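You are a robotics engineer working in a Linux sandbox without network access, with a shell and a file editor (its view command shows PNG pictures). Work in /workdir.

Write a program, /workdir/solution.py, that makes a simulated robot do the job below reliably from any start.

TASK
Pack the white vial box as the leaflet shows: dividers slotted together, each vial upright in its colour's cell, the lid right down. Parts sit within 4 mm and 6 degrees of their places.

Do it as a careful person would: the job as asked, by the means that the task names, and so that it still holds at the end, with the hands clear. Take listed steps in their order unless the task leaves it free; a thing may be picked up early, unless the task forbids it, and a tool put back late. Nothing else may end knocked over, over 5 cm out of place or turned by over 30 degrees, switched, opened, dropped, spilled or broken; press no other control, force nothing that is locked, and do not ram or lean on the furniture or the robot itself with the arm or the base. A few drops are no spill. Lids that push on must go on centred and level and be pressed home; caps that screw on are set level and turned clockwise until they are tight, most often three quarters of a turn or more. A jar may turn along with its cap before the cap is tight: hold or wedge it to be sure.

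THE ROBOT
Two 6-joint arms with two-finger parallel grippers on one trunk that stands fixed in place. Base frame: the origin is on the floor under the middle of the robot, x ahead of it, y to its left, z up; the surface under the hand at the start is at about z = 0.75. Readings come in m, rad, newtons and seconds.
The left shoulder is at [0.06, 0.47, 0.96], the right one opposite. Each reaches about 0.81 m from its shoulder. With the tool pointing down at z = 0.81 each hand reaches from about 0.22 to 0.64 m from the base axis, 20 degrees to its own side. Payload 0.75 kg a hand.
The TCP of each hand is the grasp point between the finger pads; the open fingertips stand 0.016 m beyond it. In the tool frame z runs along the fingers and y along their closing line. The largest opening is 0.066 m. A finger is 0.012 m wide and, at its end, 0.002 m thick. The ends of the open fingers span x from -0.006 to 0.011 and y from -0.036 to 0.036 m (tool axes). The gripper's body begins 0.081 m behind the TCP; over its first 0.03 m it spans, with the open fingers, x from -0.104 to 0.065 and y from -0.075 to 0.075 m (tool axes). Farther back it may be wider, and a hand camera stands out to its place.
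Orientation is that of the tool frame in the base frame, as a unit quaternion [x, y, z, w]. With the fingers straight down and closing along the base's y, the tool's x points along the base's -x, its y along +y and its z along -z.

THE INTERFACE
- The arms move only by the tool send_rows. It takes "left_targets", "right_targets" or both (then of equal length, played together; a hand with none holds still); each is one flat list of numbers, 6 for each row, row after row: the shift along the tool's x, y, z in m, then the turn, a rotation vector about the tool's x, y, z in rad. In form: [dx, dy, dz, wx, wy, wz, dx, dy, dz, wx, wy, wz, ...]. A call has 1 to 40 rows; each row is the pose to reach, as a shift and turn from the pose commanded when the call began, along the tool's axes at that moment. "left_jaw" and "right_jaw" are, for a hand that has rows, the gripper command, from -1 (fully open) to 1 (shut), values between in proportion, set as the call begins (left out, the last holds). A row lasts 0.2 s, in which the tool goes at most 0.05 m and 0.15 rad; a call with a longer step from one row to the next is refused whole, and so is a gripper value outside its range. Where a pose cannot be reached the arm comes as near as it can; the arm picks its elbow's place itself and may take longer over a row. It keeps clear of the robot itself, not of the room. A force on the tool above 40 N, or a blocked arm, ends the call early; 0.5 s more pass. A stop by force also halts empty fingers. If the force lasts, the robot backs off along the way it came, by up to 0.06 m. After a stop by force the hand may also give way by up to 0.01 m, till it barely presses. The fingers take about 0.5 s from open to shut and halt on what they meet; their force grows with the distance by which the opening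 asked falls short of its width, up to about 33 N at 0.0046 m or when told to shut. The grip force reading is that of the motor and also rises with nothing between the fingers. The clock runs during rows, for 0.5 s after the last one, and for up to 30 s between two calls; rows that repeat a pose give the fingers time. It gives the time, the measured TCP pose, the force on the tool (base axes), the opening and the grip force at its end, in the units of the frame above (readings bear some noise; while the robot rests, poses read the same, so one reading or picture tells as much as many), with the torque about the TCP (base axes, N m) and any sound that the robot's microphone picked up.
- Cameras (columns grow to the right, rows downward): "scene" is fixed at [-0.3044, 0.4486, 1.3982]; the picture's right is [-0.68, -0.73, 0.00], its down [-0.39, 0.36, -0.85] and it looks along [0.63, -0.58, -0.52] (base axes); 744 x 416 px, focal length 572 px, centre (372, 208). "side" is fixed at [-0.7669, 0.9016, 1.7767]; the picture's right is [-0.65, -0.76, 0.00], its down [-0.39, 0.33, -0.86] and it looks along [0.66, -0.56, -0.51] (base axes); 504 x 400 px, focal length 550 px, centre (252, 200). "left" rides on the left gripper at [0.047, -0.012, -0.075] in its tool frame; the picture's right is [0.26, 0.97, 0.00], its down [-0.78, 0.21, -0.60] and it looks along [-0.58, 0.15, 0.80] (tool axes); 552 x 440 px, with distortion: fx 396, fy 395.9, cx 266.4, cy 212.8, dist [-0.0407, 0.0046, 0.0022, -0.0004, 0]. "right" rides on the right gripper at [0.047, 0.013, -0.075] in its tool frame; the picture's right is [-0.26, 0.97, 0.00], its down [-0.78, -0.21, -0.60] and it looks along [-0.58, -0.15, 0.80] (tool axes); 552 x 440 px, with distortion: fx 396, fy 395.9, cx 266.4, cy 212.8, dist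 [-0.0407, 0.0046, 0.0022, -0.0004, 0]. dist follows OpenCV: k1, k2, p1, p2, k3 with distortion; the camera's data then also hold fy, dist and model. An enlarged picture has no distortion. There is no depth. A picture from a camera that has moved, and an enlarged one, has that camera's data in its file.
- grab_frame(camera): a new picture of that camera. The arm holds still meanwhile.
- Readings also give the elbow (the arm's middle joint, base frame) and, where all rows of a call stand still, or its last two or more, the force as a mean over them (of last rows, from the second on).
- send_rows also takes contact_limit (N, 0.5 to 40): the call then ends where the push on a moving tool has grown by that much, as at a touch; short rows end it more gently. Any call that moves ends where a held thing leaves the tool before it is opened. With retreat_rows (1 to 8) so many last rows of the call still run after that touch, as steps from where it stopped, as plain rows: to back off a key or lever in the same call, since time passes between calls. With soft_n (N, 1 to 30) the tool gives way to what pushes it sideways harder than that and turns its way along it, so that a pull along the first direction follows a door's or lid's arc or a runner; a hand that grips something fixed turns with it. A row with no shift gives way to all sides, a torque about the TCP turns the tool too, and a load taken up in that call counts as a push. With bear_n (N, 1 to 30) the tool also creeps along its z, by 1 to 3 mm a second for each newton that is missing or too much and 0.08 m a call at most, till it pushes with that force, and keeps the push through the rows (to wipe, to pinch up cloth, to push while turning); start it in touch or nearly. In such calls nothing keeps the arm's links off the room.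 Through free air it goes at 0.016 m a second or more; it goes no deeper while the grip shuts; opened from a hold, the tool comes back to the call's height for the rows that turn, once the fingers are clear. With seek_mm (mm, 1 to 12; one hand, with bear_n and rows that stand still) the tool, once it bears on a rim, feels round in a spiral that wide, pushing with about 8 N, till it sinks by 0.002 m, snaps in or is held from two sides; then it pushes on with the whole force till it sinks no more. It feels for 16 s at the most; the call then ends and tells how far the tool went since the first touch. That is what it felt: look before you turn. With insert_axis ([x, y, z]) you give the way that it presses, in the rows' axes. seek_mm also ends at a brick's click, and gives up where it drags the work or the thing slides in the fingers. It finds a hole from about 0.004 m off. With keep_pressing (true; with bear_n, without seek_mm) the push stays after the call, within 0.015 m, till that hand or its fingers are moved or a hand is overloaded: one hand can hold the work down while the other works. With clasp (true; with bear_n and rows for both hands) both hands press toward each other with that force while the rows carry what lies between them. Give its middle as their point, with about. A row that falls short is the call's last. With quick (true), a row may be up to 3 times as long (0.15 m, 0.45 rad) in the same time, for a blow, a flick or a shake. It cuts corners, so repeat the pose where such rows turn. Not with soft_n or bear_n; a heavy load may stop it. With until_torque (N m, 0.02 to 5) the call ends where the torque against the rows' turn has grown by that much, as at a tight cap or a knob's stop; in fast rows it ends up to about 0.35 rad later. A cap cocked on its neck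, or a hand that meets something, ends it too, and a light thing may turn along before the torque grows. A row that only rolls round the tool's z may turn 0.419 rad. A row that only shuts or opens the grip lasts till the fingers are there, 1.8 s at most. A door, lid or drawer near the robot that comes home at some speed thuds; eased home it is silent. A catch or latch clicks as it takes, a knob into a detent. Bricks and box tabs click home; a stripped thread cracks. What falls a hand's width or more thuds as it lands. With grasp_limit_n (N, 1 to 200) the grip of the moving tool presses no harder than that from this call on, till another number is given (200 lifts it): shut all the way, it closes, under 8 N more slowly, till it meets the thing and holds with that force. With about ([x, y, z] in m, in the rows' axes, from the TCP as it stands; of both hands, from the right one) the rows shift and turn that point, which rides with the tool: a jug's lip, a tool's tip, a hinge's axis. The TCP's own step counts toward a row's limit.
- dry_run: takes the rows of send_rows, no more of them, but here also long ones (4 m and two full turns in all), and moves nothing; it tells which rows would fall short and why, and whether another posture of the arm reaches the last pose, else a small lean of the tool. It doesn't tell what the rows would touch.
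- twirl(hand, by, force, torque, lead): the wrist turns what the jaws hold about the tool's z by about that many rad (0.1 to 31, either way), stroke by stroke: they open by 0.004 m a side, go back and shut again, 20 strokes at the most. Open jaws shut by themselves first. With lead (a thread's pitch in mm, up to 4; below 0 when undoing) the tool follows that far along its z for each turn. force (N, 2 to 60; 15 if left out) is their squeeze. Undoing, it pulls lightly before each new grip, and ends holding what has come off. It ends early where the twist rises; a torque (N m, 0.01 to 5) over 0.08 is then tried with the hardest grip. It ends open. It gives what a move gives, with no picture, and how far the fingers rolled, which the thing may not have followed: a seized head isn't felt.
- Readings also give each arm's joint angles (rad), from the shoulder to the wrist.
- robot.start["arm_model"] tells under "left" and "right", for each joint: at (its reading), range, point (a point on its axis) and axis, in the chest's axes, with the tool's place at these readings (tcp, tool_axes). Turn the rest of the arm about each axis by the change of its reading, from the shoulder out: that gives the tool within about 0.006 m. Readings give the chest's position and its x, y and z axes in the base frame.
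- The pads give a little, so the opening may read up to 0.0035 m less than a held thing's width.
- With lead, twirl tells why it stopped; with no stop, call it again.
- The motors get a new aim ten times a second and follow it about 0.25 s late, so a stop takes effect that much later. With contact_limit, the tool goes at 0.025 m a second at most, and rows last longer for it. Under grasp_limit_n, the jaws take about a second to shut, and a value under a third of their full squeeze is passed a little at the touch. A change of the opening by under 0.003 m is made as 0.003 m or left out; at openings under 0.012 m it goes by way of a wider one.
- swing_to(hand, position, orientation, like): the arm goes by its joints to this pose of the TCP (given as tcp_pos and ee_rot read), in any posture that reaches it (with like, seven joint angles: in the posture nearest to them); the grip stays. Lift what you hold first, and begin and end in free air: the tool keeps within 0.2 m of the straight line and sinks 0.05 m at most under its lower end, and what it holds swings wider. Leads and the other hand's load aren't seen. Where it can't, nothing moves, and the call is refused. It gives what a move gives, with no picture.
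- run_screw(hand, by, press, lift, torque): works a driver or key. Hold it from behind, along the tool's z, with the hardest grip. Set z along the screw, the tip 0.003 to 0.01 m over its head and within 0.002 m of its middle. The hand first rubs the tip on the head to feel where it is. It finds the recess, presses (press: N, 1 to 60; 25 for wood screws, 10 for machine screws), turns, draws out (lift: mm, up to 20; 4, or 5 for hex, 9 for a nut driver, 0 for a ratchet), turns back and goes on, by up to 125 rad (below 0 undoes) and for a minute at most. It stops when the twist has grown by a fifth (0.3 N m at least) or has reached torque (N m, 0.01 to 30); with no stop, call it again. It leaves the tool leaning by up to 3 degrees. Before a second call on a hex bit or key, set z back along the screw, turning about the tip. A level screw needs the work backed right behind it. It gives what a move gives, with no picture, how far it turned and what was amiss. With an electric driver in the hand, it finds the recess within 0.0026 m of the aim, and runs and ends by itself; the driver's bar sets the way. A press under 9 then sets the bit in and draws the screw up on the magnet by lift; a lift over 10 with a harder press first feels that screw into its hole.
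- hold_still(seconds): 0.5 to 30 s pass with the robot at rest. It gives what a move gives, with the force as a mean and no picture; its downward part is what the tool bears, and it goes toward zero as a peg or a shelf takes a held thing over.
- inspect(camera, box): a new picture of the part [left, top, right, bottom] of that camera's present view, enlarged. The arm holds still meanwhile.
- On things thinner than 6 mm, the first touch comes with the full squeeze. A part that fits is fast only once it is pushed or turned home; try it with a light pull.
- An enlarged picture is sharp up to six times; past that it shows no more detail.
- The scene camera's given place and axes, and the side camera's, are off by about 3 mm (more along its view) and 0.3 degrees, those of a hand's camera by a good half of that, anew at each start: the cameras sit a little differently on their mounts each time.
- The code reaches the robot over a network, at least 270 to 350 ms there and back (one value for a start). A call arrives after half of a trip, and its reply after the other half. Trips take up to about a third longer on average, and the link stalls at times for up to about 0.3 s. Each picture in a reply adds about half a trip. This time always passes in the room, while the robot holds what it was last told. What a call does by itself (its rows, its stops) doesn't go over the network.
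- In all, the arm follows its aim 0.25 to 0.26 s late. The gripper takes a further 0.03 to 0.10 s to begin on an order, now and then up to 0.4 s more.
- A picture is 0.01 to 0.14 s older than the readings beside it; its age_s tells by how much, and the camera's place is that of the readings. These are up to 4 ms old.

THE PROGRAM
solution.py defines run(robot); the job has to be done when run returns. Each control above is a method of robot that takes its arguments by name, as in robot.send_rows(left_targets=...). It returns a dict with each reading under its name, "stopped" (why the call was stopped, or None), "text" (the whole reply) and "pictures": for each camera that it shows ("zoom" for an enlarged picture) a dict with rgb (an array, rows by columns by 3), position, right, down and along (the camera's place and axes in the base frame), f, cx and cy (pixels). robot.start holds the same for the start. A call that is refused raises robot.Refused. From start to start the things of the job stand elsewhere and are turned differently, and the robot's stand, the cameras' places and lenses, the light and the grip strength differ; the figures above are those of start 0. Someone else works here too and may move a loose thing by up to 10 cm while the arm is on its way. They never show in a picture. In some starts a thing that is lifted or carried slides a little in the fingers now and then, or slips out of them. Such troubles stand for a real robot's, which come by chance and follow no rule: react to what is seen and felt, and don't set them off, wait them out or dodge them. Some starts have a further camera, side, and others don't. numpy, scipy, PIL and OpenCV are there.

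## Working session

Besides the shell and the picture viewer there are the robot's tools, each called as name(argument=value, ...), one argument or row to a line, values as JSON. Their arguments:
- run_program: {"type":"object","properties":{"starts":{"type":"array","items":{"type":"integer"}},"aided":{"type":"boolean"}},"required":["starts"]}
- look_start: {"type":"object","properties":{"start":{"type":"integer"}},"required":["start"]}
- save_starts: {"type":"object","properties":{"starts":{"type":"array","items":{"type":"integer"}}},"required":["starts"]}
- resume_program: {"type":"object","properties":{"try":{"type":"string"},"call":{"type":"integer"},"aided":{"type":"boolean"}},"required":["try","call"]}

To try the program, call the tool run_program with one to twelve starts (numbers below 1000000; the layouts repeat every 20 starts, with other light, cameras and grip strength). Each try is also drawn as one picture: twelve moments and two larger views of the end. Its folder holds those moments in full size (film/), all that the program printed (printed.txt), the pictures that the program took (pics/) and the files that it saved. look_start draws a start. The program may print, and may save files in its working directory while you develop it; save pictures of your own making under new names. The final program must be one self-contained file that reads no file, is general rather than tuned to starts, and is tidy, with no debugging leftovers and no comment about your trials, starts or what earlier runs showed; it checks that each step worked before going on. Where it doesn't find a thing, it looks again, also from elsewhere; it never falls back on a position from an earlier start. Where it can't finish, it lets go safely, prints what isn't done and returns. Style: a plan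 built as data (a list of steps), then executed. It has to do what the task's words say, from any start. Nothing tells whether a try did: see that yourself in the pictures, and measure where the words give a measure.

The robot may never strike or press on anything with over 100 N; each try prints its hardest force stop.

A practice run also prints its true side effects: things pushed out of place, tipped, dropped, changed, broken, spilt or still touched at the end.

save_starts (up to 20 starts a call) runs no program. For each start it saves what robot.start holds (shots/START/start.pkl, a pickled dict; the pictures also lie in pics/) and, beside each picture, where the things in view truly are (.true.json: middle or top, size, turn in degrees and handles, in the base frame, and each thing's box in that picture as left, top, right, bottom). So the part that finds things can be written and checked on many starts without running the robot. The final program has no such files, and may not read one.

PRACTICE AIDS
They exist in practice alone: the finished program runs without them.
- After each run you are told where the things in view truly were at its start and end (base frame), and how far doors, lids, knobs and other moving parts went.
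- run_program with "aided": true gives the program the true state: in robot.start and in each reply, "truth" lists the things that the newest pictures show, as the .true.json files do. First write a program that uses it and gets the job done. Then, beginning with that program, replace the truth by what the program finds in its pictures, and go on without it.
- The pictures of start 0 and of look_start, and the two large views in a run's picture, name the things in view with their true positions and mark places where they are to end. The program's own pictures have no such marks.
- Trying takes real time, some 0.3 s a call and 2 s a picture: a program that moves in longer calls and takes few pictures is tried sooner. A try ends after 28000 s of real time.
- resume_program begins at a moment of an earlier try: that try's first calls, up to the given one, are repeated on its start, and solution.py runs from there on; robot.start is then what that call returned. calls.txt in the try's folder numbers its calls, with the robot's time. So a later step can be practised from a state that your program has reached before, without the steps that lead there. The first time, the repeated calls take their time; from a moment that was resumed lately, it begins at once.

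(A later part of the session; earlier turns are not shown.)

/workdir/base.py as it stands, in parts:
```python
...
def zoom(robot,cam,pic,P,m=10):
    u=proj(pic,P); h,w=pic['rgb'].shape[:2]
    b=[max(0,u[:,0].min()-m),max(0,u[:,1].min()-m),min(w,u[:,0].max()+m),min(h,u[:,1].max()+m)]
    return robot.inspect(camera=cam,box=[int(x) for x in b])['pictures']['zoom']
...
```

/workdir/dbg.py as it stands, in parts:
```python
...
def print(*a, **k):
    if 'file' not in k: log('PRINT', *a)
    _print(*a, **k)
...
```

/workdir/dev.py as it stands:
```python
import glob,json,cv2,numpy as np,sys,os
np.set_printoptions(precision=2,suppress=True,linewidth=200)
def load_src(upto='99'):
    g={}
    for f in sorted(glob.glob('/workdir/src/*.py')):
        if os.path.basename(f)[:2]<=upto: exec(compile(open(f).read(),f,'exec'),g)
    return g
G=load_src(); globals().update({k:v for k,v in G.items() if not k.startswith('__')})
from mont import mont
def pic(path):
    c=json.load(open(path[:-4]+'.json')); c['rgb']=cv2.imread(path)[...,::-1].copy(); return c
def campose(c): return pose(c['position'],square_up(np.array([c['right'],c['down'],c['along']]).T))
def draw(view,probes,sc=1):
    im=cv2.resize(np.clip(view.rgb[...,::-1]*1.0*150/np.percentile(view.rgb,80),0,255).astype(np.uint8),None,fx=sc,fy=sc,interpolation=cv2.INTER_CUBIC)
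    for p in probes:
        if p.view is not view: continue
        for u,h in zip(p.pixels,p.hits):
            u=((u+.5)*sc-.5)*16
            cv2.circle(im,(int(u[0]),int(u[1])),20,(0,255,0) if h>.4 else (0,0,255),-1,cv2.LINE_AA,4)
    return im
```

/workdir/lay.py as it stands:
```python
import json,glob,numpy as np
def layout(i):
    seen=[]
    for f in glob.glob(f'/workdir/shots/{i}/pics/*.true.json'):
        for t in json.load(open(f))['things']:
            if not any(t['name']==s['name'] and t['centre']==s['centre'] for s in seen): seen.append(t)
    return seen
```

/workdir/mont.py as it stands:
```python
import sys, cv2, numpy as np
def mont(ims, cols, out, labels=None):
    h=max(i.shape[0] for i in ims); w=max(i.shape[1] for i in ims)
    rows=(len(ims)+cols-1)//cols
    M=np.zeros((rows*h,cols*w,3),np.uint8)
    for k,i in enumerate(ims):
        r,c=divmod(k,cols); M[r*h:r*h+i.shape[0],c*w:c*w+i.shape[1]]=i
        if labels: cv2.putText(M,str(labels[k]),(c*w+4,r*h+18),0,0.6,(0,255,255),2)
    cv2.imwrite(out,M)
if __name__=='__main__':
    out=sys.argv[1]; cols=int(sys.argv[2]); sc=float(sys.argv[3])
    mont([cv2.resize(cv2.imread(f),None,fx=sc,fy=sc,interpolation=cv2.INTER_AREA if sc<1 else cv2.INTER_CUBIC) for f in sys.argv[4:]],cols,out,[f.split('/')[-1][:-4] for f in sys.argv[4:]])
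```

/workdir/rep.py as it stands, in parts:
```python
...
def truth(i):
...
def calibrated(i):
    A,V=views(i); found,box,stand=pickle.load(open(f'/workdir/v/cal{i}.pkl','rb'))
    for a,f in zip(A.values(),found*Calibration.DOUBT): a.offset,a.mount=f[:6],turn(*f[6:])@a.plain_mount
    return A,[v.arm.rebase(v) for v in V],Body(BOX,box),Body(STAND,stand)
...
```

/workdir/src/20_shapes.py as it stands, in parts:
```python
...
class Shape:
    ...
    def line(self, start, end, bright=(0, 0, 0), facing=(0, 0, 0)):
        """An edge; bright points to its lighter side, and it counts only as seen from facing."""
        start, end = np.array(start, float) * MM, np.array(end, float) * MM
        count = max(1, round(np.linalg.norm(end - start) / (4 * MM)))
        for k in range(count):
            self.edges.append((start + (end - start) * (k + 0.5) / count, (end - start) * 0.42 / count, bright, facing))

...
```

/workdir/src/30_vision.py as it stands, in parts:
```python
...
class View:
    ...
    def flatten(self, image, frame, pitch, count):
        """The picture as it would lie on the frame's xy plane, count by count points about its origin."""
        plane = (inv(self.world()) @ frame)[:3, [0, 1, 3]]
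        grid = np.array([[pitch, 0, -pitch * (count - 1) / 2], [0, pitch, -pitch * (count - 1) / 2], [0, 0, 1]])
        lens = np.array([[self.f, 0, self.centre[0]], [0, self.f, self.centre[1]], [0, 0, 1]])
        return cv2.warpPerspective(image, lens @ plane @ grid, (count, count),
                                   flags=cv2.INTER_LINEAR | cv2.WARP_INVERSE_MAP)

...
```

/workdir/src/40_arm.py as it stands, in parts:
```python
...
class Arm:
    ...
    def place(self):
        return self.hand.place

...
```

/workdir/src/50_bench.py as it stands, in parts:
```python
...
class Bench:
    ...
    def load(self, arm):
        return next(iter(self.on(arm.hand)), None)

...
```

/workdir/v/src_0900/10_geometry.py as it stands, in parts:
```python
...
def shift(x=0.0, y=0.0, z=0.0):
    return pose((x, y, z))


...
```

View /workdir/v/a.png

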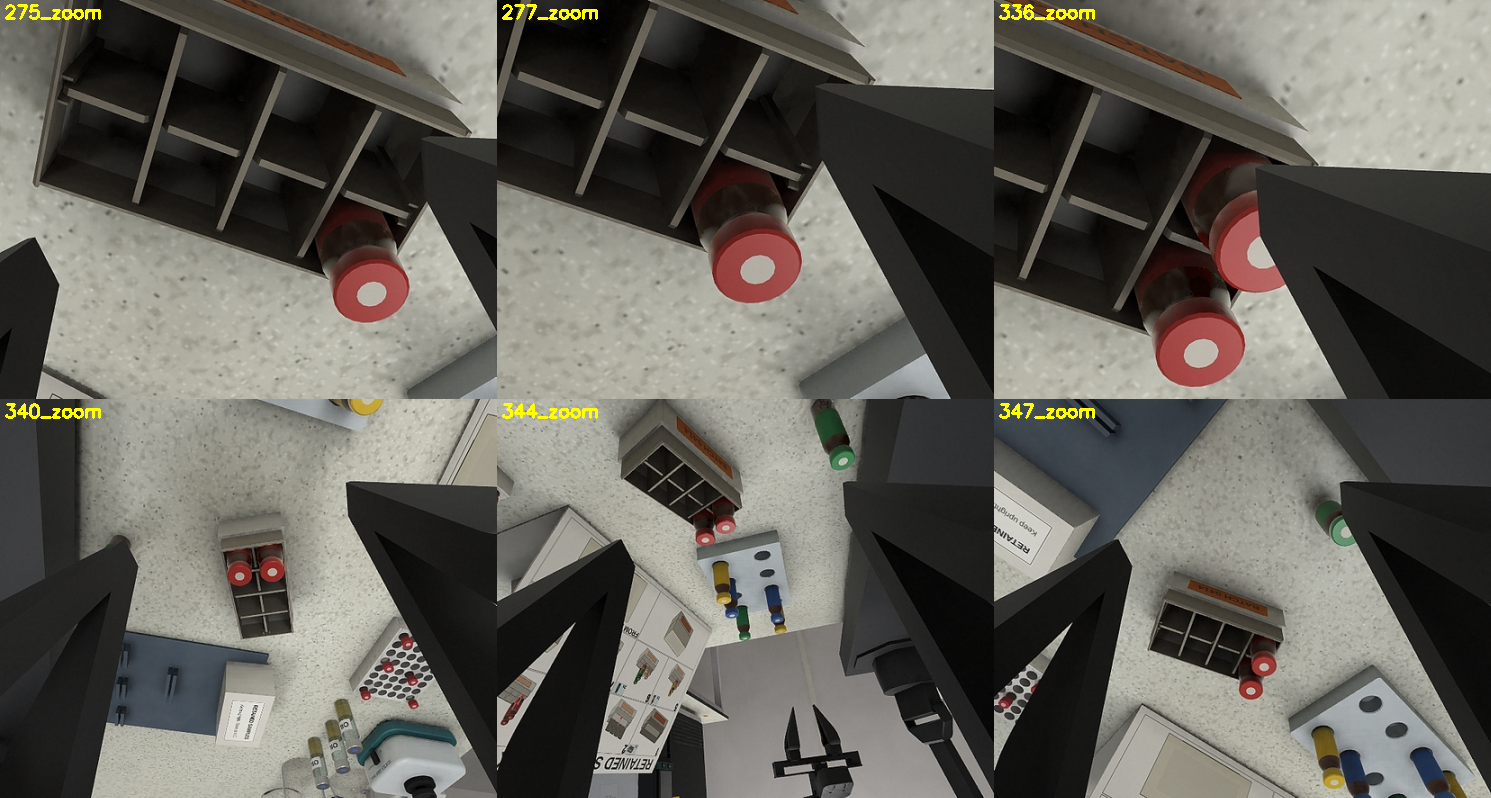

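```bash
cd /workdir && awk '/==== short divider 2/{f=1} /==== red vial 1/{f=0} f' runs/031_start0/log.txt; awk '/==== short divider 3/{f=1} /==== red vial 1/{f=0} f' runs/031_start19/log.txt
```

```text
[107   202] ==== short divider 2
[108   206]   move r [ 233. -293.  866.] lean 0 miss [-1.5 -0.8 -2.1] [-0.5  0.3 -0.2] gap 66.1
[110   207]   o07 r holder  [ 0.5 -0.8 -0.1 -0.  -0.  -0.1] ev 0.67 weak 0.71 n [38 27  0]
[110   207]   o07 r short  [ 0.3  0.  -0.  -0.2  0.  -0.1] ev 0.68 weak 0.44 n [28  3 28]
[111   210]   move r [ 239. -293.  838.] lean 0 miss [-0.5 -0.5  0.2] [ 0.2 -0.2  0.2] gap 13.6
[112   211]   glide z 64.5 miss [-0.5  0.9  0.4] rot [ 0.2 -0.3  0.1] F [2.  0.2 3.2]
[113   213]   glide z 58.1 miss [-0.5 -0.1 -0.2] rot [ 0.1 -0.2  0.2] F [-0.2  0.3  3.2]
[114   214]   glide z 49.4 miss [-0.7 -0.4  0. ] rot [ 0.  -0.2  0.2] F [1.4 0.8 2.2]
[115   216]   glide z 44.2 miss [-0.1  0.4 -0.3] rot [ 0.1 -0.3  0.2] F [1.7 1.  2.2]
[116   217]   grip r 0 -> 0.7 32.7
[117   219]   move r [ 232. -293.  834.] lean 0 miss [ 0.5 -0.1 -0.3] [0.  0.1 0.1] gap 0.7
[118   221]   move r [ 232. -293.  904.] lean 0 miss [ 1.2 -0.5 -0.6] [0.  0.2 0.3] gap 0.7
[119   224]   move r [341. -88. 904.] lean 0 miss [0.4 1.2 1.1] [0.1 0.  0.1] gap 0.7
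[121   226]   o08 r short HELD [-0.  -0.   0.3  0.1 -0.   0.1] ev 0.57 weak 0.52 n [ 7  7 21]
[121   226]   o08 r box  [-0.5 -0.1  0.6  0.1  0.  -0. ] ev 0.77 weak 0.75 n [220 112  13]
[121   226]   o08 r long  [-0.1  0.2  0.  -0.1 -0.2 -0. ] ev 0.66 weak 0.20 n [58  1 32]
[121   226]   o08 r short  [ 0.  0.  0.  0.  0. -0.] ev 0.53 weak 0.21 n [25  1  0]
[122   229]   move r [342. -92. 879.] lean 9 miss [-1.  -0.2 -1.1] [-0.1  0.2 -0.2] gap 0.7
[123   230]   glide z 66.7 miss [ 0.1 -0.7 -0.1] rot [-0.1  0.2  0.1] F [0.8 1.4 3.3]
[124   232]   glide z 60.4 miss [-0.8  0.2 -0.8] rot [-0.1  0.2  0.1] F [1.8 1.3 2. ]
[125   233]   glide z 45.9 miss [-0.2 -0.4 -0.3] rot [-0.1  0.3 -0. ] F [0.7 0.6 2. ]
[126   239]   move r [339. -89. 839.] lean 0 miss [ 0.  -0.7 -0.4] [0.1 0.1 0.2] gap 0.7
[127   240]   glide z 24.5 miss [-0.7 -1.3 -0.8] rot [0.2 0.2 0.1] F [0.3 1.7 3.5]
[128   242]   glide z 13.5 miss [0.1 0.7 0.3] rot [0.3 0.1 0.1] F [0.3 1.9 2.4]
[129   244]   glide z 4.0 miss [0.3 0.7 0.8] rot [0.2 0.1 0.1] F [-0.2  1.3  1.7]
[130   245]   grip r 13.1 -> 12.9 0.0
[131   247]   move r [338. -91. 830.] lean 0 miss [0.5 0.1 1.6] [ 0.1 -0.3  0. ] gap 12.9
[132   248]   move r [338. -91. 866.] lean 1 miss [1.  0.7 1.6] [ 0.  -0.   0.1] gap 12.9
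[133   249]   move r [ 346. -114.  890.] lean 0 miss [-0.9 -0.8 -0.3] [0.2 0.1 0.2] gap 66.1
[135   251]   o09 r box  [-0.7 -0.1  0.4 -0.1  0.   1.6] ev 0.81 weak 0.75 n [172  34   0]
[135   251]   o09 r short  [-0.1 -0.5 -0.3  0.1 -0.4 -1.5] ev 0.54 weak 0.22 n [29  1  9]
[135   251] SEAT short [ 0.5 -0.1 -0.3] lean 0.5 ev 0.54
[135   251] ==== short divider 3
[136   256]   move r [ 234. -359.  866.] lean 0 miss [-2.4 -1.2 -1.9] [-0.7  0.4 -0.1] gap 66.1
[138   257]   o10 r holder  [ 0.  -0.6  1.2  0.1  0.1  0. ] ev 0.75 weak 0.00 n [116   0   0]
[138   257]   o10 r short  [-0.   0.1 -0.  -0.2 -0.   0.1] ev 0.68 weak 0.44 n [28  3 28]
[139   260]   move r [ 240. -361.  839.] lean 0 miss [-0.4 -0.6  0.3] [ 0.1 -0.2 -0.1] gap 14.0
[140   261]   glide z 66.3 miss [-0.2  0.3 -0.2] rot [ 0.1 -0.2 -0.3] F [ 1.  -1.2  3.1]
[141   263]   glide z 58.4 miss [0.2 0.6 0.7] rot [ 0.1 -0.3 -0.1] F [-0.2  1.6  2.6]
[142   264]   glide z 51.0 miss [-1.1 -0.1 -0.4] rot [ 0.1 -0.3 -0.2] F [0.3 0.5 2.4]
[143   265]   glide z 44.8 miss [-0.3  0.4  0.3] rot [ 0.  -0.3 -0.2] F [ 2.4 -0.2  1.7]
[144   267]   grip r 0 -> 0.7 33.1
[145   269]   move r [ 234. -360.  835.] lean 0 miss [ 0.1 -0.4 -1.2] [-0.2 -0.2  0.2] gap 0.7
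[146   270]   move r [ 234. -359.  904.] lean 1 miss [ 0.3 -0.4 -0.2] [-0.3  0.4  0.2] gap 0.7
[147   274]   move r [ 362. -137.  904.] lean 0 miss [0.4 0.9 0.8] [-0.  -0.1  0.5] gap 0.7
[149   276]   o11 r short HELD [ 0.2  0.   0.1  0.1 -0.1  0.1] ev 0.55 weak 0.53 n [ 9  7 20]
[149   276]   o11 r box  [ 0.4  0.   0.8  0.  -0.1  0.1] ev 0.80 weak 0.81 n [121  82   7]
[149   276]   o11 r long  [ 0.2 -0.1 -0.   0.1  0.2  0.1] ev 0.64 weak 0.00 n [55  0 27]
[149   276]   o11 r short  [ 0.  -0.3 -0.1  0.4  0.  -0. ] ev 0.50 weak 0.00 n [28  0  0]
[149   276]   o11 r short  [-0.  -0.  -0.   0.1 -0.   0. ] ev 0.58 weak 0.21 n [28  1  0]
[150   279]   move r [ 363. -142.  879.] lean 9 miss [-1.6 -0.3 -1.3] [ 0.  -0.   0.1] gap 0.7
[151   280]   glide z 67.6 miss [ 0.4 -1.2 -0.7] rot [ 0.1 -0.   0.1] F [0.6 0.2 2.3]
[152   282]   glide z 58.4 miss [-0.2  0.7  1.4] rot [-0.  -0.1 -0. ] F [0.9 0.5 1.8]
[153   284]   glide z 46.7 miss [-0.9 -0.  -0.8] rot [-0.   0.1 -0. ] F [2.6 0.9 1.4]
[154   289]   move r [ 361. -138.  840.] lean 0 miss [ 0.  -0.3 -0.2] [ 0.  -0.   0.2] gap 0.7
[155   290]   glide z 28.3 miss [-1.2 -1.3 -4.4] rot [0.2 0.3 0.2] F [ 0.4  0.9 10.1]
[155   290] PRINT short divider 3: the divider sticks 23 mm above its place
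[156   292]   move r [ 362. -137.  904.] lean 0 miss [0.4 0.4 0.7] [-0.1 -0.2  0.1] gap 0.7
[157   293]   move r [ 361. -138.  904.] lean 0 miss [-0.2 -0.3 -0.3] [ 0.1 -0.   0.2] gap 0.7
[159   295]   o12 r short HELD [ 0.  0. -0.  0.  0.  0.] ev 0.55 weak 0.55 n [ 9  7 20]
[159   295]   o12 r box  [ 3.1  0.8  1.   0.1 -0.1 -0.3] ev 0.79 weak 0.80 n [129  83   7]
[159   295]   o12 r long  [ 0.   0.   0.1 -0.1  0.   0.1] ev 0.67 weak 0.00 n [57  0 22]
[159   295]   o12 r short  [ 0.  -0.1 -0.  -0.1  0.  -0.2] ev 0.51 weak 0.00 n [28  0  0]
[159   295]   o12 r short  [-0.  -0.1 -0.  -0.1 -0.  -0.1] ev 0.57 weak 0.21 n [28  1  0]
[160   298]   move r [ 363. -145.  880.] lean 9 miss [-0.7 -1.1 -0.6] [-0.   0.2  0.1] gap 0.7
[161   300]   glide z 67.8 miss [-0.6 -0.1 -0.8] rot [-0.   0.2  0. ] F [0.7 0.9 2.5]
[162   301]   glide z 59.5 miss [-0.4  0.8  0.5] rot [-0.1  0.3 -0.1] F [0.9 0.4 2.6]
[163   303]   glide z 46.8 miss [-0.8 -0.6 -0.8] rot [-0.1  0.3 -0.1] F [1.8 0.2 3.1]
[164   308]   move r [ 361. -141.  840.] lean 0 miss [ 0.6 -0.5  0.2] [ 0.2 -0.1  0. ] gap 0.7
[165   310]   glide z 28.5 miss [-1.2 -1.7 -4.4] rot [0.2 0.1 0. ] F [-1.6  0.4  8.1]
[165   310] PRINT short divider 3: the divider sticks 23 mm above its place
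[166   312]   move r [ 362. -140.  904.] lean 0 miss [ 0.8 -0.3  0.6] [ 0.1 -0.1  0.1] gap 0.7
[167   313]   move r [ 361. -141.  904.] lean 0 miss [-1.4 -0.2 -0.7] [-0.2  0.1  0.1] gap 0.7
[169   314]   o13 r short HELD [ 0. -0. -0. -0. -0.  0.] ev 0.54 weak 0.49 n [ 9  7 20]
[169   314]   o13 r box  [ 2.8  0.9  1.   0.1 -0.  -0.3] ev 0.79 weak 0.81 n [115  85   7]
[169   314]   o13 r long  [-0.   0.1  0.  -0.   0.  -0. ] ev 0.67 weak 0.00 n [57  0 24]
[169   314]   o13 r short  [ 0.  -0.  -0.  -0.1 -0.  -0.1] ev 0.54 weak 0.00 n [27  0  0]
[169   314]   o13 r short  [-0.  -0.  -0.   0.  -0.1 -0. ] ev 0.58 weak 0.21 n [28  1  0]
[170   318]   move r [ 363. -148.  880.] lean 9 miss [-0.7 -0.9 -1.2] [0.2 0.1 0.1] gap 0.7
[171   319]   glide z 67.8 miss [-0.3  0.7 -0.8] rot [-0.1 -0.1 -0.1] F [1.3 0.  2.2]
[172   320]   glide z 59.4 miss [-0.1 -0.6  0.6] rot [ 0.  -0.  -0.1] F [1.6 1.  1.9]
[173   322]   glide z 46.2 miss [-0.6 -0.3 -0.2] rot [-0.   0.1 -0.1] F [2.1 1.2 2.7]
[174   328]   move r [ 361. -144.  840.] lean 0 miss [-1.  -0.9 -0.8] [0.2 0.4 0.2] gap 0.7
[175   329]   glide z 24.4 miss [-0.5  0.8 -0.2] rot [0.1 0.4 0.2] F [1.7 1.1 1.9]
[176   331]   glide z 14.4 miss [-0.7  1.  -0.2] rot [0.1 0.5 0.1] F [1.3 0.9 1.7]
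[177   332]   glide z 4.9 miss [-1.1  0.4  0.2] rot [0.  0.5 0.1] F [1.4 0.4 2.3]
[178   334]   grip r 13.1 -> 12.9 0.0
[179   336]   move r [ 361. -147.  830.] lean 1 miss [0.4 0.  0.6] [-0.3 -0.3  0. ] gap 12.9
[180   337]   move r [ 360. -147.  866.] lean 1 miss [0.8 0.2 1.1] [ 0.1 -0.2 -0. ] gap 12.9
[181   339]   move r [ 348. -125.  890.] lean 0 miss [0.2 0.3 0.2] [ 0.1 -0.  -0.3] gap 66.1
[183   340]   o14 r box  [ 1.5  0.2 -0.1 -0.1 -0.1 -0.6] ev 0.79 weak 0.82 n [245  53  13]
[183   340]   o14 r short  [ 0.   0.7 -0.5 -0.1  0.3  0.4] ev 0.60 weak 0.28 n [29  2  0]
[183   340] SEAT short [-0.7  0.  -0.5] lean 0.3 ev 0.60
[141   273] ==== short divider 3
[142   277]   move r [ 246. -272.  866.] lean 0 miss [-1.8 -0.4 -1.4] [-0.2  0.1 -0.1] gap 65.9
[144   279]   o10 r holder  [ 0.7 -1.  -0.3 -0.  -0.   0.1] ev 0.64 weak 0.65 n [38 28  0]
[144   279]   o10 r short  [ 0.  0. -0.  0.  0. -0.] ev 0.59 weak 0.42 n [28  3 28]
[145   281]   move r [ 252. -272.  837.] lean 0 miss [-0.2  0.7 -0.4] [ 0.1 -0.2  0.2] gap 14.1
[146   283]   glide z 63.7 miss [-0.5 -0.6  1. ] rot [ 0.1 -0.2  0.2] F [1.2 0.2 2.2]
[147   284]   glide z 56.9 miss [-0.1  1.3  0.8] rot [ 0.2 -0.3  0.2] F [0.4 0.7 1.3]
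[148   286]   glide z 49.8 miss [-0.3  1.5 -0.7] rot [ 0.2 -0.4  0.2] F [ 0.1 -1.4  2.8]
[149   287]   glide z 43.8 miss [-0.5  0.1 -0.2] rot [ 0.1 -0.3  0.2] F [1.8 0.5 2.2]
[150   288]   grip r 0 -> 0.8 32.8
[151   290]   move r [ 245. -272.  834.] lean 0 miss [-0.3 -0.2 -1.3] [-0.   0.1  0. ] gap 0.8
[152   292]   move r [ 246. -272.  904.] lean 0 miss [-0.1 -0.8 -0.5] [-0.2  0.2 -0. ] gap 0.8
[153   296]   move r [ 364. -127.  904.] lean 0 miss [-0.4  0.1  0.5] [ 0.2 -0.3  0.2] gap 0.8
[155   297]   o11 r short HELD [ 0.  -0.   0.4  0.1 -0.1  0.2] ev 0.45 weak 0.40 n [10  7 20]
[155   297]   o11 r box  [ 0.2  0.5  1.2  0.1  0.1 -0.1] ev 0.72 weak 0.71 n [99 87  6]
[155   297]   o11 r long  [ 0.   0.   0.1  0.1  0.  -0. ] ev 0.59 weak 0.00 n [56  0 23]
[155   297]   o11 r short  [-0.  -0.1 -0.   0.  -0.1  0.1] ev 0.36 weak 0.05 n [30  1  0]
[155   297]   o11 r short  [-0.  -0.3 -0.1  0.4  0.  -0.3] ev 0.34 weak 0.00 n [27  0  0]
[156   300]   move r [ 365. -130.  880.] lean 9 miss [-0.9 -0.3 -1.4] [-0.   0.  -0.2] gap 0.8
[157   302]   glide z 67.3 miss [-1.   0.1 -0.2] rot [-0.   0.  -0.2] F [0.3 0.  2.9]
[158   303]   glide z 59.9 miss [0.5 1.2 0.2] rot [-0.1  0.1 -0.2] F [0.8 0.3 2.1]
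[159   305]   move r [ 365. -130.  880.] lean 9 miss [ 0.5  0.6 -1.1] [-0.2  0.1 -0.1] gap 0.8
[160   307]   glide z 67.6 miss [-1.1 -0.6 -0.5] rot [-0.1  0.   0.1] F [ 0.6 -0.3  2.4]
[161   308]   glide z 59.3 miss [-0.4  1.5  0.8] rot [-0.3  0.   0.2] F [1.3 0.  1.8]
[162   310]   move r [ 365. -130.  880.] lean 9 miss [-0.6  0.9 -1.3] [ 0.2  0.1 -0. ] gap 0.8
[163   312]   glide z 67.5 miss [-0.5  0.  -0.4] rot [ 0.2  0.2 -0.1] F [0.6 0.  2.1]
[164   313]   glide z 60.0 miss [-0.3  0.4  0.1] rot [ 0.1  0.2 -0. ] F [ 0.7 -0.2  2.1]
[165   315]   glide z 45.9 miss [-1.2 -1.3  0.2] rot [ 0.1  0.3 -0.2] F [1.6 0.3 2.3]
[166   319]   move r [ 363. -127.  840.] lean 0 miss [ 0.4 -0.7 -0.7] [ 0.1 -0.1  0.1] gap 0.8
[167   321]   glide z 28.1 miss [-0.4 -1.4 -3.9] rot [0.3 0.1 0.1] F [-1.   0.1  7.6]
[167   321] PRINT short divider 3: the divider sticks 23 mm above its place
[168   323]   move r [ 364. -126.  904.] lean 0 miss [0.9 0.2 0.5] [-0.1 -0.2  0.1] gap 0.8
[169   324]   move r [ 363. -127.  904.] lean 0 miss [-1.2 -0.2 -1. ] [0.1 0.2 0.3] gap 0.8
[171   326]   o12 r short HELD [-0.5  0.1 -0.2  0.2  0.5 -0. ] ev 0.52 weak 0.52 n [10  7 20]
[171   326]   o12 r box  [ 1.4 -0.2  1.  -0.   0.1 -0.8] ev 0.70 weak 0.68 n [85 88  5]
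[171   326]   o12 r long  [-0.1 -0.   0.  -0.1 -0.1  0. ] ev 0.56 weak 0.00 n [57  0 20]
[171   326]   o12 r short  [-0.1  0.  -0.  -0.2 -0.1 -0.1] ev 0.39 weak 0.12 n [31  1  5]
[171   326]   o12 r short  [-0.  -0.  -0.   0.  -0.   0.1] ev 0.35 weak 0.00 n [28  0  0]
[172   329]   move r [ 363. -131.  880.] lean 9 miss [-1.7 -0.  -1.3] [ 0.1  0.1 -0.2] gap 0.8
[173   330]   glide z 67.5 miss [ 1.   0.3 -0.5] rot [ 0.1  0.1 -0.3] F [0.7 0.2 2.5]
[174   331]   glide z 58.4 miss [-0.5  0.2  1.6] rot [ 0.1  0.1 -0.3] F [1.3 0.8 2.3]
[175   333]   glide z 47.1 miss [ 0.1 -0.2 -1.1] rot [ 0.   0.3 -0.3] F [0.5 0.1 1.8]
[176   337]   move r [ 360. -129.  840.] lean 0 miss [ 0.1  0.2 -0.3] [-0.1 -0.  -0. ] gap 0.8
[177   339]   glide z 27.8 miss [-0.6 -0.3 -3.7] rot [ 0.1 -0.   0.1] F [-1.7 -0.8  7.7]
[177   339] PRINT short divider 3: the divider sticks 23 mm above its place
[178   341]   move r [ 361. -129.  904.] lean 0 miss [-0.7  0.9  0.4] [-0.1 -0.   0.1] gap 0.8
[179   342]   move r [ 360. -129.  904.] lean 0 miss [-0.7  1.5 -0.9] [ 0.1 -0.   0.1] gap 0.8
[181   344]   o13 r short HELD [ 0.4 -0.1  0.2 -0.1 -0.5  0.1] ev 0.46 weak 0.44 n [10  7 20]
[181   344]   o13 r box  [ 2.5  0.3  1.2 -0.   0.  -2.7] ev 0.74 weak 0.74 n [91 88  5]
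[181   344]   o13 r long  [-0.1  0.   0.  -0.1 -0.1 -0. ] ev 0.58 weak 0.00 n [55  0 20]
[181   344]   o13 r short  [-0.   0.  -0.  -0.3 -0.1  0.1] ev 0.43 weak 0.21 n [31  1  5]
[181   344]   o13 r short  [-0.   0.   0.  -0.3 -0.  -0. ] ev 0.30 weak 0.00 n [27  0  0]
[182   346]   move r [ 360. -134.  880.] lean 9 miss [-0.5 -0.5 -1. ] [ 0.2 -0.1 -0.1] gap 0.8
[183   348]   glide z 67.0 miss [-0.8  0.7  0.2] rot [ 0.2  0.  -0.1] F [ 0.7 -1.   1.7]
[184   349]   glide z 60.3 miss [ 0.6  0.1 -0.1] rot [ 0.2  0.  -0.1] F [ 0.7 -0.1  1.9]
[185   351]   glide z 47.2 miss [-1.4  0.3 -1. ] rot [ 0.3  0.  -0.3] F [ 0.2 -0.5  2.2]
[186   355]   move r [ 358. -131.  840.] lean 0 miss [ 0.1  0.5 -0.4] [ 0.1 -0.2  0.2] gap 0.8
[187   357]   glide z 28.1 miss [-1.3 -0.9 -3.9] rot [0.2 0.2 0.1] F [-1.5 -0.8  8.8]
[187   357] PRINT short divider 3: the divider sticks 23 mm above its place
[188   359]   move r [ 359. -131.  904.] lean 0 miss [0.3 0.3 0.5] [-0.1 -0.2  0.1] gap 0.8
[189   360]   move r [ 358. -131.  904.] lean 0 miss [-0.1  0.3  0.1] [-0.  -0.1  0. ] gap 0.8
[191   362]   o14 r short HELD [ 0.1  0.  -0.  -0.  -0.   0.1] ev 0.49 weak 0.43 n [10  7 20]
[191   362]   o14 r box  [ 1.6  0.1  1.2 -0.   0.  -1.3] ev 0.74 weak 0.74 n [101  89   6]
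[191   362]   o14 r long  [-0.  -0.  -0.   0.1 -0.  -0. ] ev 0.58 weak 0.00 n [55  0 18]
[191   362]   o14 r short  [ 0.   0.   0.  -0.3  0.  -0. ] ev 0.42 weak 0.21 n [30  1  5]
[191   362]   o14 r short  [-0.   0.   0.  -0.1 -0.   0. ] ev 0.33 weak 0.00 n [27  0  0]
[192   365]   move r [ 358. -135.  880.] lean 8 miss [-0.6  0.1 -0. ] [ 0.2  0.2 -0.2] gap 0.8
[193   366]   glide z 67.9 miss [-0.2  0.7 -0.7] rot [ 0.3  0.2 -0.1] F [0.6 0.  2.3]
[194   368]   glide z 60.5 miss [-1.  -0.1 -0.3] rot [ 0.3  0.2 -0.2] F [0.8 0.8 2. ]
[195   370]   move r [ 358. -135.  880.] lean 8 miss [-0.9  1.4 -0.9] [-0.  -0.1 -0.2] gap 0.8
[196   371]   glide z 67.2 miss [-0.4 -0.5  0. ] rot [-0.  -0.1 -0.1] F [0.6 0.8 2.2]
[197   372]   glide z 60.6 miss [ 0.  -1.2 -0.4] rot [-0.1 -0.1 -0.2] F [ 1.4 -0.4  2.1]
[198   374]   glide z 46.6 miss [-0.5 -0.2 -0.4] rot [ 0.   0.1 -0.2] F [ 0.6 -0.1  2.4]
[199   379]   move r [ 356. -133.  840.] lean 1 miss [-0.   0.2  0.8] [-0.  -0.1  0.1] gap 0.8
[200   380]   glide z 28.0 miss [-0.7 -0.3 -3.7] rot [0.1 0.2 0.1] F [-0.1  0.6  7.6]
[200   380] PRINT short divider 3: the divider sticks 23 mm above its place
[201   382]   move r [ 356. -133.  904.] lean 0 miss [ 0.1  1.  -0.5] [ 0.  -0.   0.1] gap 0.8
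[202   383]   move r [ 356. -133.  904.] lean 1 miss [-1.2  0.1 -1.2] [0.1 0.1 0.2] gap 0.8
[204   384]   o15 r short HELD [ 0.  0. -0.  0. -0.  0.] ev 0.48 weak 0.43 n [10  7 20]
[204   384]   o15 r box  [ 2.8  0.6  1.1  0.   0.1 -1.6] ev 0.73 weak 0.72 n [96 90  6]
[204   384]   o15 r long  [-0.  -0.  -0.  -0.  -0.1  0. ] ev 0.59 weak 0.00 n [56  0 16]
[204   384]   o15 r short  [-0.   0.   0.  -0.1 -0.1 -0.1] ev 0.41 weak 0.11 n [31  1  6]
[204   384]   o15 r short  [-0.   0.   0.   0.  -0.   0.1] ev 0.33 weak 0.00 n [27  0  0]
[205   388]   move r [ 356. -138.  880.] lean 9 miss [-1.2  0.7 -1.1] [ 0.3  0.2 -0.1] gap 0.8
[206   389]   glide z 66.9 miss [-0.5  0.5  0.1] rot [ 0.1  0.2 -0.1] F [1.5 0.4 2.4]
[207   390]   glide z 60.3 miss [ 0.4 -1.2 -0.3] rot [ 0.2  0.2 -0.2] F [ 1.  -0.5  1.9]
[208   392]   move r [ 356. -138.  880.] lean 9 miss [-0.2 -0.7 -2. ] [-0.1  0.1 -0.1] gap 0.8
[209   394]   glide z 65.4 miss [-0.4  1.   1.6] rot [-0.1  0.1 -0.1] F [ 0.4 -0.6  1.9]
[210   395]   glide z 60.4 miss [ 0.8  0.5 -0.4] rot [-0.1  0.1 -0.1] F [0.7 0.8 1.5]
[211   397]   glide z 46.5 miss [-1.1  0.2 -0.5] rot [-0.2  0.2 -0.1] F [1.3 0.  1.3]
[212   401]   move r [ 354. -136.  840.] lean 0 miss [ 0.4  0.3 -0.8] [0.3 0.3 0. ] gap 0.8
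[213   403]   glide z 22.4 miss [0.1 1.4 1.7] rot [ 0.  0. -0.] F [-1.4 -0.8  1.6]
[214   405]   glide z 14.3 miss [-0.3  1.2 -0.2] rot [-0.1 -0.1 -0. ] F [-1.3 -0.1  1.1]
[215   406]   glide z 5.6 miss [-0.5  1.2 -0.5] rot [-0.2 -0.2  0.1] F [-1.2 -2.1  1.3]
[216   408]   grip r 13.1 -> 12.8 0.1
[217   410]   move r [ 354. -137.  832.] lean 1 miss [0.3 0.5 0.5] [-0.1 -0.1  0. ] gap 12.8
[218   411]   move r [ 354. -137.  866.] lean 1 miss [ 0.1 -0.1  0.3] [0.  0.1 0. ] gap 12.8
[219   412]   move r [ 348. -108.  890.] lean 0 miss [ 1.3 -0.2  0.4] [-0.1  0.2  0.5] gap 65.7
[221   414]   o16 r box  [ 1.4  0.  -0.1 -0.1 -0.4 -1.4] ev 0.65 weak 0.29 n [206  53  15]
[221   414]   o16 r short  [-0.   0.5 -0.4  0.3  0.2  1. ] ev 0.46 weak 0.27 n [29  2  0]
[221   414] SEAT short [-0.5 -0.  -0.4] lean 0.4 ev 0.46
```

```bash
cd /workdir && awk '/==== red vial 1/{f=1} f' runs/031_start11/log.txt | grep -v "^.............     " | head -70; grep -n "SEAT\|PRINT" runs/031_start11/log.txt runs/031_start8/log.txt| head -30
```

```text
[184   337] ==== red vial 1
[185   342]   move r [ 300. -340.  950.] lean 0 miss [-2.5  0.8 -1.7] [-0.4 -0.2 -0.2] gap 66.0
[186   344]   move l [414. 214. 866.] lean 0 miss [ 3.6 -3.7 -1.4] [-0.1 -0.2 -0. ] gap 66.0
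[188   345]   o15 l vial  [ 0.4 -0.2  0.1 -0.2  0.3 -0. ] ev 0.63 weak 0.65 n [42 40 15]
[189   348]   move l [418. 215. 865.] lean 0 miss [ 0.7  0.1 -2.2] [ 0.3  0.2 -0. ] gap 36.1
[190   350]   glide z 91.1 miss [-0.7 -0.3  1. ] rot [ 0.3  0.2 -0. ] F [2.  0.1 1.8]
[191   351]   glide z 84.2 miss [-0.4 -0.6  0.9] rot [ 0.1  0.2 -0. ] F [ 0.4 -0.1  2.7]
[192   353]   glide z 77.3 miss [-0.8 -0.2  0. ] rot [ 0.3  0.2 -0. ] F [ 1.3 -0.7  2.3]
[193   354]   glide z 73.2 miss [ 0.5 -0.6 -0.6] rot [0.1 0.2 0.2] F [ 1.2 -1.5  2.7]
[194   356]   grip l 0 -> 18.9 33.7
[195   357]   move l [412. 213. 863.] lean 0 miss [ 1.3 -0.9  1. ] [-0.1 -0.1 -0. ] gap 18.9
[196   359]   move l [411. 214. 933.] lean 0 miss [ 1.4 -1.2 -0.3] [-0.1 -0.   0.1] gap 18.7
[197   362]   move l [218.  22. 934.] lean 0 miss [ 2.8 -0.7  1.1] [-0.2 -0.  -0.1] gap 18.7
[199   363]   o16 l vial HELD [ 0.4  0.7  0.   0.6 -0.4 -0. ] ev 0.59 weak 0.66 n [33 48 22]
[200   366]   move l [224.  22. 870.] lean 1 miss [ 0.1  0.  -1.5] [ 0.3  0.1 -0. ] gap 18.7
[201   368]   glide z 28.2 miss [-0.5 -1.1  0.8] rot [0.2 0.1 0. ] F [ 1.1 -1.1  1.5]
[202   370]   glide z 21.3 miss [0.5 0.7 0.7] rot [0.3 0.1 0. ] F [ 0.4 -1.8  2.4]
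[203   371]   glide z 12.5 miss [ 0.4  1.  -0.5] rot [0.3 0.1 0. ] F [ 0.4 -1.4  2.1]
[204   373]   glide z 3.6 miss [0.9 0.  0.4] rot [0.3 0.1 0. ] F [ 0.2 -1.4  3. ]
[205   374]   glide z 1.4 miss [ 0.8 -0.2 -2.4] rot [0.3 0.1 0. ] F [-0.3  1.4  6.5]
[206   376]   grip l 31.5 -> 31.9 0.1
[207   378]   move l [217.  22. 857.] lean 0 miss [ 0.4 -1.6  0.3] [-0.2 -0.2 -0.1] gap 31.9
[208   379]   move l [217.  24. 866.] lean 0 miss [ 0.3 -0.9  0.4] [0.2 0.1 0.1] gap 31.9
[209   383]   move l [300. 340. 950.] lean 0 miss [-3.1  0.6 -1.7] [ 0.7  0.2 -0.2] gap 31.9
[210   386]   move r [216.  23. 866.] lean 0 miss [ 0.2  2.2 -1.8] [-0.3 -0.   0.1] gap 66.0
[212   387] PRINT red vial 1: the red vial is not where it was
[213   390]   grip l 39.9 -> 39.8 0.1
[213   390] SEARCH find_vials
[214   393]   move r [ 300. -340.  950.] lean 0 miss [-1.8 -2.5 -2. ] [-0.4 -0.5 -0.1] gap 66.0
[216   397]   grip l 66.0 -> 65.8 0.1
[224   405]      box None [288.4 -53.6 750.1] -95 0.78
[224   405]      stand None [444.7 240.8 750. ] 90 0.66
[224   405]      holder None [ 427.6 -248.9  751.1] -98 0.72
[224   405]      lid None [ 553.6 -179.6  754.3] 35 0.57
[224   405]      long None [288.1 -53.9 753.3] 85 0.64
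[224   405]      short None [288.3 -54.  753.3] 175 0.55
[224   405]      short None [286.1 -80.4 753.4] 176 0.6
[224   405]      short None [290.6 -26.6 753.1] 174 0.21
[224   405]      vial blue [479.  215.7 754. ] 0 0.0
[224   405]      vial blue [414.  265.7 754. ] 0 0.0
[224   405]      vial red [479.  265.7 754. ] 0 0.0
[224   405]      vial yellow [414.  315.7 754. ] 0 0.0
[224   405]      vial green [478.  440.7 750. ] 0 0.0
[224   405]      vial green [440.2 124.5 750. ] 0 0.0
[224   405]      vial yellow [478.2 166.5 754. ] 0 0.0
[224   405]      vial red [192.8  29.1 750. ] 0 0.0
[225   409]   move l [300. 340. 950.] lean 0 miss [-0.5  0.4 -4.8] [ 0.6  0.3 -0.2] gap 65.8
[226   412]   move r [190.  28. 866.] lean 0 miss [2.7 3.8 1.4] [0.1 0.1 0.2] gap 66.0
[228   414] PRINT red vial 1: the red vial is not where it was
[228   414] SEARCH find_vials
[252   448] PRINT red vial 1: the red vial does not show in the pictures
[252   448] SEARCH find_vials
[276   482] PRINT red vial 1: the red vial does not show in the pictures
[276   482] SEARCH find_vials
[297   511]      box None [288.4 -53.6 750.1] -95 0.78
[297   511]      stand None [444.7 240.8 750. ] 90 0.66
[297   511]      holder None [ 427.6 -248.9  751.1] -98 0.72
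[297   511]      lid None [ 553.6 -179.6  754.3] 35 0.57
[297   511]      long None [288.1 -53.9 753.3] 85 0.64
[297   511]      short None [288.3 -54.  753.3] 175 0.55
[297   511]      short None [286.1 -80.4 753.4] 176 0.6
[297   511]      short None [290.6 -26.6 753.1] 174 0.21
[297   511]      vial blue [479.  215.7 754. ] 0 0.0
[297   511]      vial blue [414.  265.7 754. ] 0 0.0
[297   511]      vial red [479.  265.7 754. ] 0 0.0
[297   511]      vial yellow [414.  315.7 754. ] 0 0.0
[297   511]      vial green [478.  440.7 750. ] 0 0.0
[297   511]      vial green [440.2 124.5 750. ] 0 0.0
[297   511]      vial yellow [478.2 166.5 754. ] 0 0.0
[297   511]      vial red [190.7  19.8 750. ] 0 0.0
runs/031_start11/log.txt:74:[ 97   185] SEAT long [ 0.2 -0.3 -0.6] lean 0.2 ev 0.67
runs/031_start11/log.txt:105:[125   232] SEAT short [ 0.1 -0.   0.2] lean 0.8 ev 0.53
runs/031_start11/log.txt:137:[153   282] SEAT short [ 0.  -0.   0.1] lean 0.1 ev 0.58
runs/031_start11/log.txt:173:[184   337] SEAT short [ 0.5 -0.   0.5] lean 0.1 ev 0.60
runs/031_start11/log.txt:199:[212   387] PRINT red vial 1: the red vial is not where it was
runs/031_start11/log.txt:222:[228   414] PRINT red vial 1: the red vial is not where it was
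runs/031_start11/log.txt:224:[252   448] PRINT red vial 1: the red vial does not show in the pictures
runs/031_start11/log.txt:226:[276   482] PRINT red vial 1: the red vial does not show in the pictures
runs/031_start11/log.txt:246:[301   521] PRINT red vial 1: the red vial is not where it was
runs/031_start11/log.txt:248:[325   553] PRINT red vial 1: the red vial does not show in the pictures
runs/031_start11/log.txt:250:[349   586] PRINT red vial 1: the red vial does not show in the pictures
runs/031_start11/log.txt:275:[381   637] PRINT red vial 1: the fingers came down on the red vial or on something beside it
runs/031_start11/log.txt:279:[383   642] PRINT Not done: red vial 1, red vial 2, yellow vial 1, yellow vial 2, green vial 1, green vial 2, blue vial 1, blue vial 2, lid, hands clear
runs/031_start8/log.txt:11:[ 74   129] PRINT find the lid: it does not show in the pictures
runs/031_start8/log.txt:13:[ 98   190] PRINT find the lid: it does not show in the pictures
runs/031_start8/log.txt:64:[172   348] SEAT long [-0.  -0.4  0.2] lean 0.0 ev 0.72
runs/031_start8/log.txt:95:[200   398] SEAT short [-0.1 -0.   0. ] lean 0.3 ev 0.59
runs/031_start8/log.txt:127:[228   445] SEAT short [ 0.1 -0.   0.2] lean 0.1 ev 0.55
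runs/031_start8/log.txt:160:[256   494] SEAT short [-0.5 -0.  -0.5] lean 0.5 ev 0.59
runs/031_start8/log.txt:219:[310   579] SEAT vial [-0.7 -0.7  0.6] lean 0.3 ev 0.62
runs/031_start8/log.txt:295:[374   681] PRINT red vial 2: the box is not where it was
runs/031_start8/log.txt:320:[389   708] PRINT red vial 2: the red vial is not where it was
runs/031_start8/log.txt:374:[430   773] PRINT red vial 2: the red vial is not where it was
runs/031_start8/log.txt:431:[474   844] PRINT red vial 2: the red vial is not where it was
runs/031_start8/log.txt:488:[518   912] PRINT red vial 2: the red vial is not where it was
runs/031_start8/log.txt:541:[558   974] PRINT red vial 2: the red vial is not where it was
runs/031_start8/log.txt:594:[598  1036] PRINT red vial 2: the red vial is not where it was
runs/031_start8/log.txt:650:[641  1102] PRINT red vial 2: the red vial is not where it was
runs/031_start8/log.txt:653:[642  1105] PRINT Not done: red vial 2, yellow vial 1, yellow vial 2, green vial 1, green vial 2, blue vial 1, blue vial 2, lid, hands clear
```

```bash
cd /workdir && python3 - <<'E'
import glob,os
f=sorted(glob.glob('runs/031_start11/pics/*zoom.png'),key=lambda f:int(f.split('/')[-1].split('_')[0]))
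n=[i for i,l in enumerate([l for l in open('runs/031_start11/calls.txt') if 'inspect' in l]) if l.startswith('212 ')][0]
os.system('python3 mont.py v/a.png 3 0.9 '+' '.join(f[n-1:n+5]))
E
```

```text
(no output)
```

View /workdir/v/a.png

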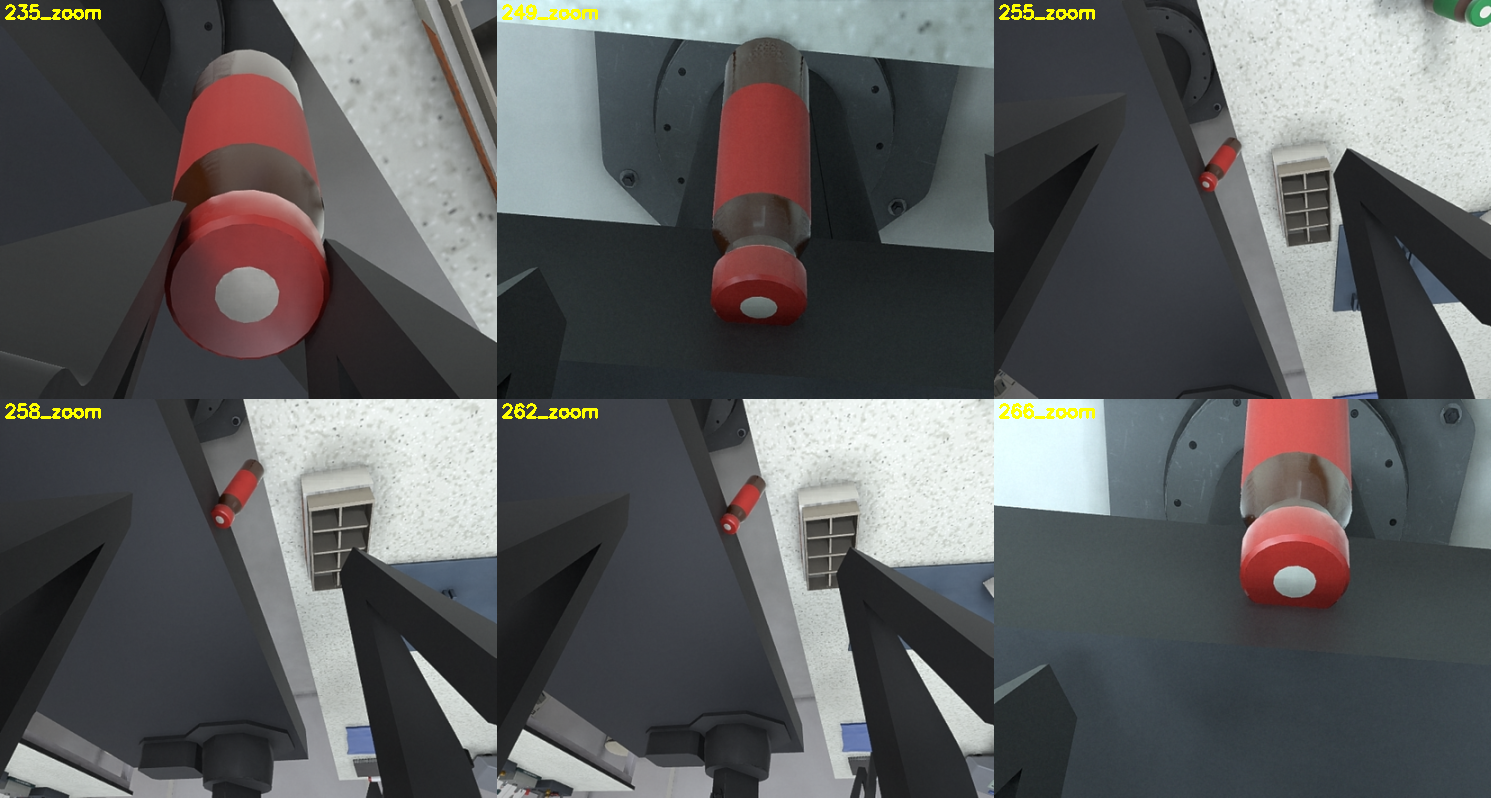

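```bash
cd /workdir && cat > t9.py <<'E'
from rep import *
for i in range(20):
    T=truth(i); c=pickle.load(open(f'shots/{i}/start.pkl','rb'))['pictures']['scene']
    print(i,'stand',T['stand'][:2,3],'box',T['box'][:2,3],'holder',T['holder'][:2,3], 'min vial x',min(v[1][0] for v in T['vials']), 'cam',np.array(c['position']))
ims=[]
for i in (11,0,8,12):
    A,V,box,stand=calibrated(i)
    fr=shift(stand.place[0,3]-.1,0,.75); acc=[]
    for v in V[:12]:
        im=v.flatten(v.rgb.astype(np.float32),fr,.0015,480); m=v.flatten(v.clear,fr,.0015,480); im[m<.99]=np.nan; acc.append(im/np.nanpercentile(im,80)*190)
    im=np.nan_to_num(np.nanmedian(acc,0)).clip(0,255).astype(np.uint8)[...,::-1].copy()
    for d in (.2,.22,.24): cv2.line(im,(int(240+(.1-d)/.0015),0),(int(240+(.1-d)/.0015),60),(0,0,255),1)
    ims.append(im)
cv2.imwrite('v/a.png',np.hstack(ims))
E
python3 t9.py 2>&1 | grep -v Warn
```

```text
  im=np.nan_to_num(np.nanmedian(acc,0)).clip(0,255).astype(np.uint8)[...,::-1].copy()
0 stand [0.34 0.14] box [ 0.36 -0.1 ] holder [ 0.31 -0.34] min vial x 0.216 cam [-0.3   0.45  1.4 ]
1 stand [0.39 0.14] box [ 0.42 -0.13] holder [ 0.38 -0.34] min vial x 0.322 cam [ 0.87 -1.18  2.05]
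2 stand [0.34 0.09] box [ 0.37 -0.17] holder [ 0.33 -0.39] min vial x 0.216 cam [-0.22  0.54  1.38]
3 stand [0.34 0.19] box [ 0.37 -0.04] holder [ 0.32 -0.29] min vial x 0.236 cam [-0.27 -0.48  1.51]
4 stand [0.34 0.19] box [ 0.37 -0.06] holder [ 0.33 -0.29] min vial x 0.306 cam [ 0.86 -0.37  1.54]
5 stand [0.39 0.04] box [ 0.42 -0.2 ] holder [ 0.37 -0.43] min vial x 0.301 cam [-0.31  0.24  1.96]
6 stand [0.39 0.14] box [ 0.42 -0.12] holder [ 0.39 -0.34] min vial x 0.285 cam [ 0.76 -0.49  1.64]
7 stand [0.34 0.19] box [ 0.37 -0.06] holder [ 0.32 -0.29] min vial x 0.263 cam [-0.23 -0.58  1.49]
8 stand [0.39 0.04] box [ 0.42 -0.21] holder [ 0.36 -0.44] min vial x 0.358 cam [0.12 0.64 1.91]
9 stand [0.34 0.19] box [ 0.37 -0.08] holder [ 0.34 -0.29] min vial x 0.222 cam [ 0.6 -0.8  1.9]
10 stand [0.34 0.24] box [0.37 0.  ] holder [ 0.35 -0.24] min vial x 0.279 cam [0.15 0.82 1.41]
11 stand [0.44 0.24] box [ 0.47 -0.01] holder [ 0.42 -0.25] min vial x 0.408 cam [-0.14 -0.35  1.55]
12 stand [0.39 0.19] box [ 0.42 -0.06] holder [ 0.39 -0.29] min vial x 0.235 cam [0.5  0.78 1.41]
13 stand [0.39 0.14] box [ 0.42 -0.09] holder [ 0.38 -0.34] min vial x 0.317 cam [ 0.24 -0.87  1.39]
14 stand [0.34 0.14] box [ 0.37 -0.1 ] holder [ 0.32 -0.35] min vial x 0.295 cam [ 0.89 -0.49  1.48]
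15 stand [0.34 0.09] box [ 0.37 -0.17] holder [ 0.33 -0.38] min vial x 0.308 cam [0.86 0.74 1.67]
16 stand [0.34 0.24] box [ 0.37 -0.03] holder [ 0.32 -0.24] min vial x 0.229 cam [ 0.96 -0.11  1.51]
17 stand [0.39 0.19] box [ 0.42 -0.05] holder [ 0.36 -0.29] min vial x 0.358 cam [ 0.17 -0.77  1.49]
18 stand [0.34 0.08] box [ 0.37 -0.15] holder [ 0.32 -0.38] min vial x 0.304 cam [ 0.71 -0.6   1.61]
19 stand [0.34 0.14] box [ 0.38 -0.1 ] holder [ 0.32 -0.33] min vial x 0.301 cam [ 0.8  -0.56  1.44]
```

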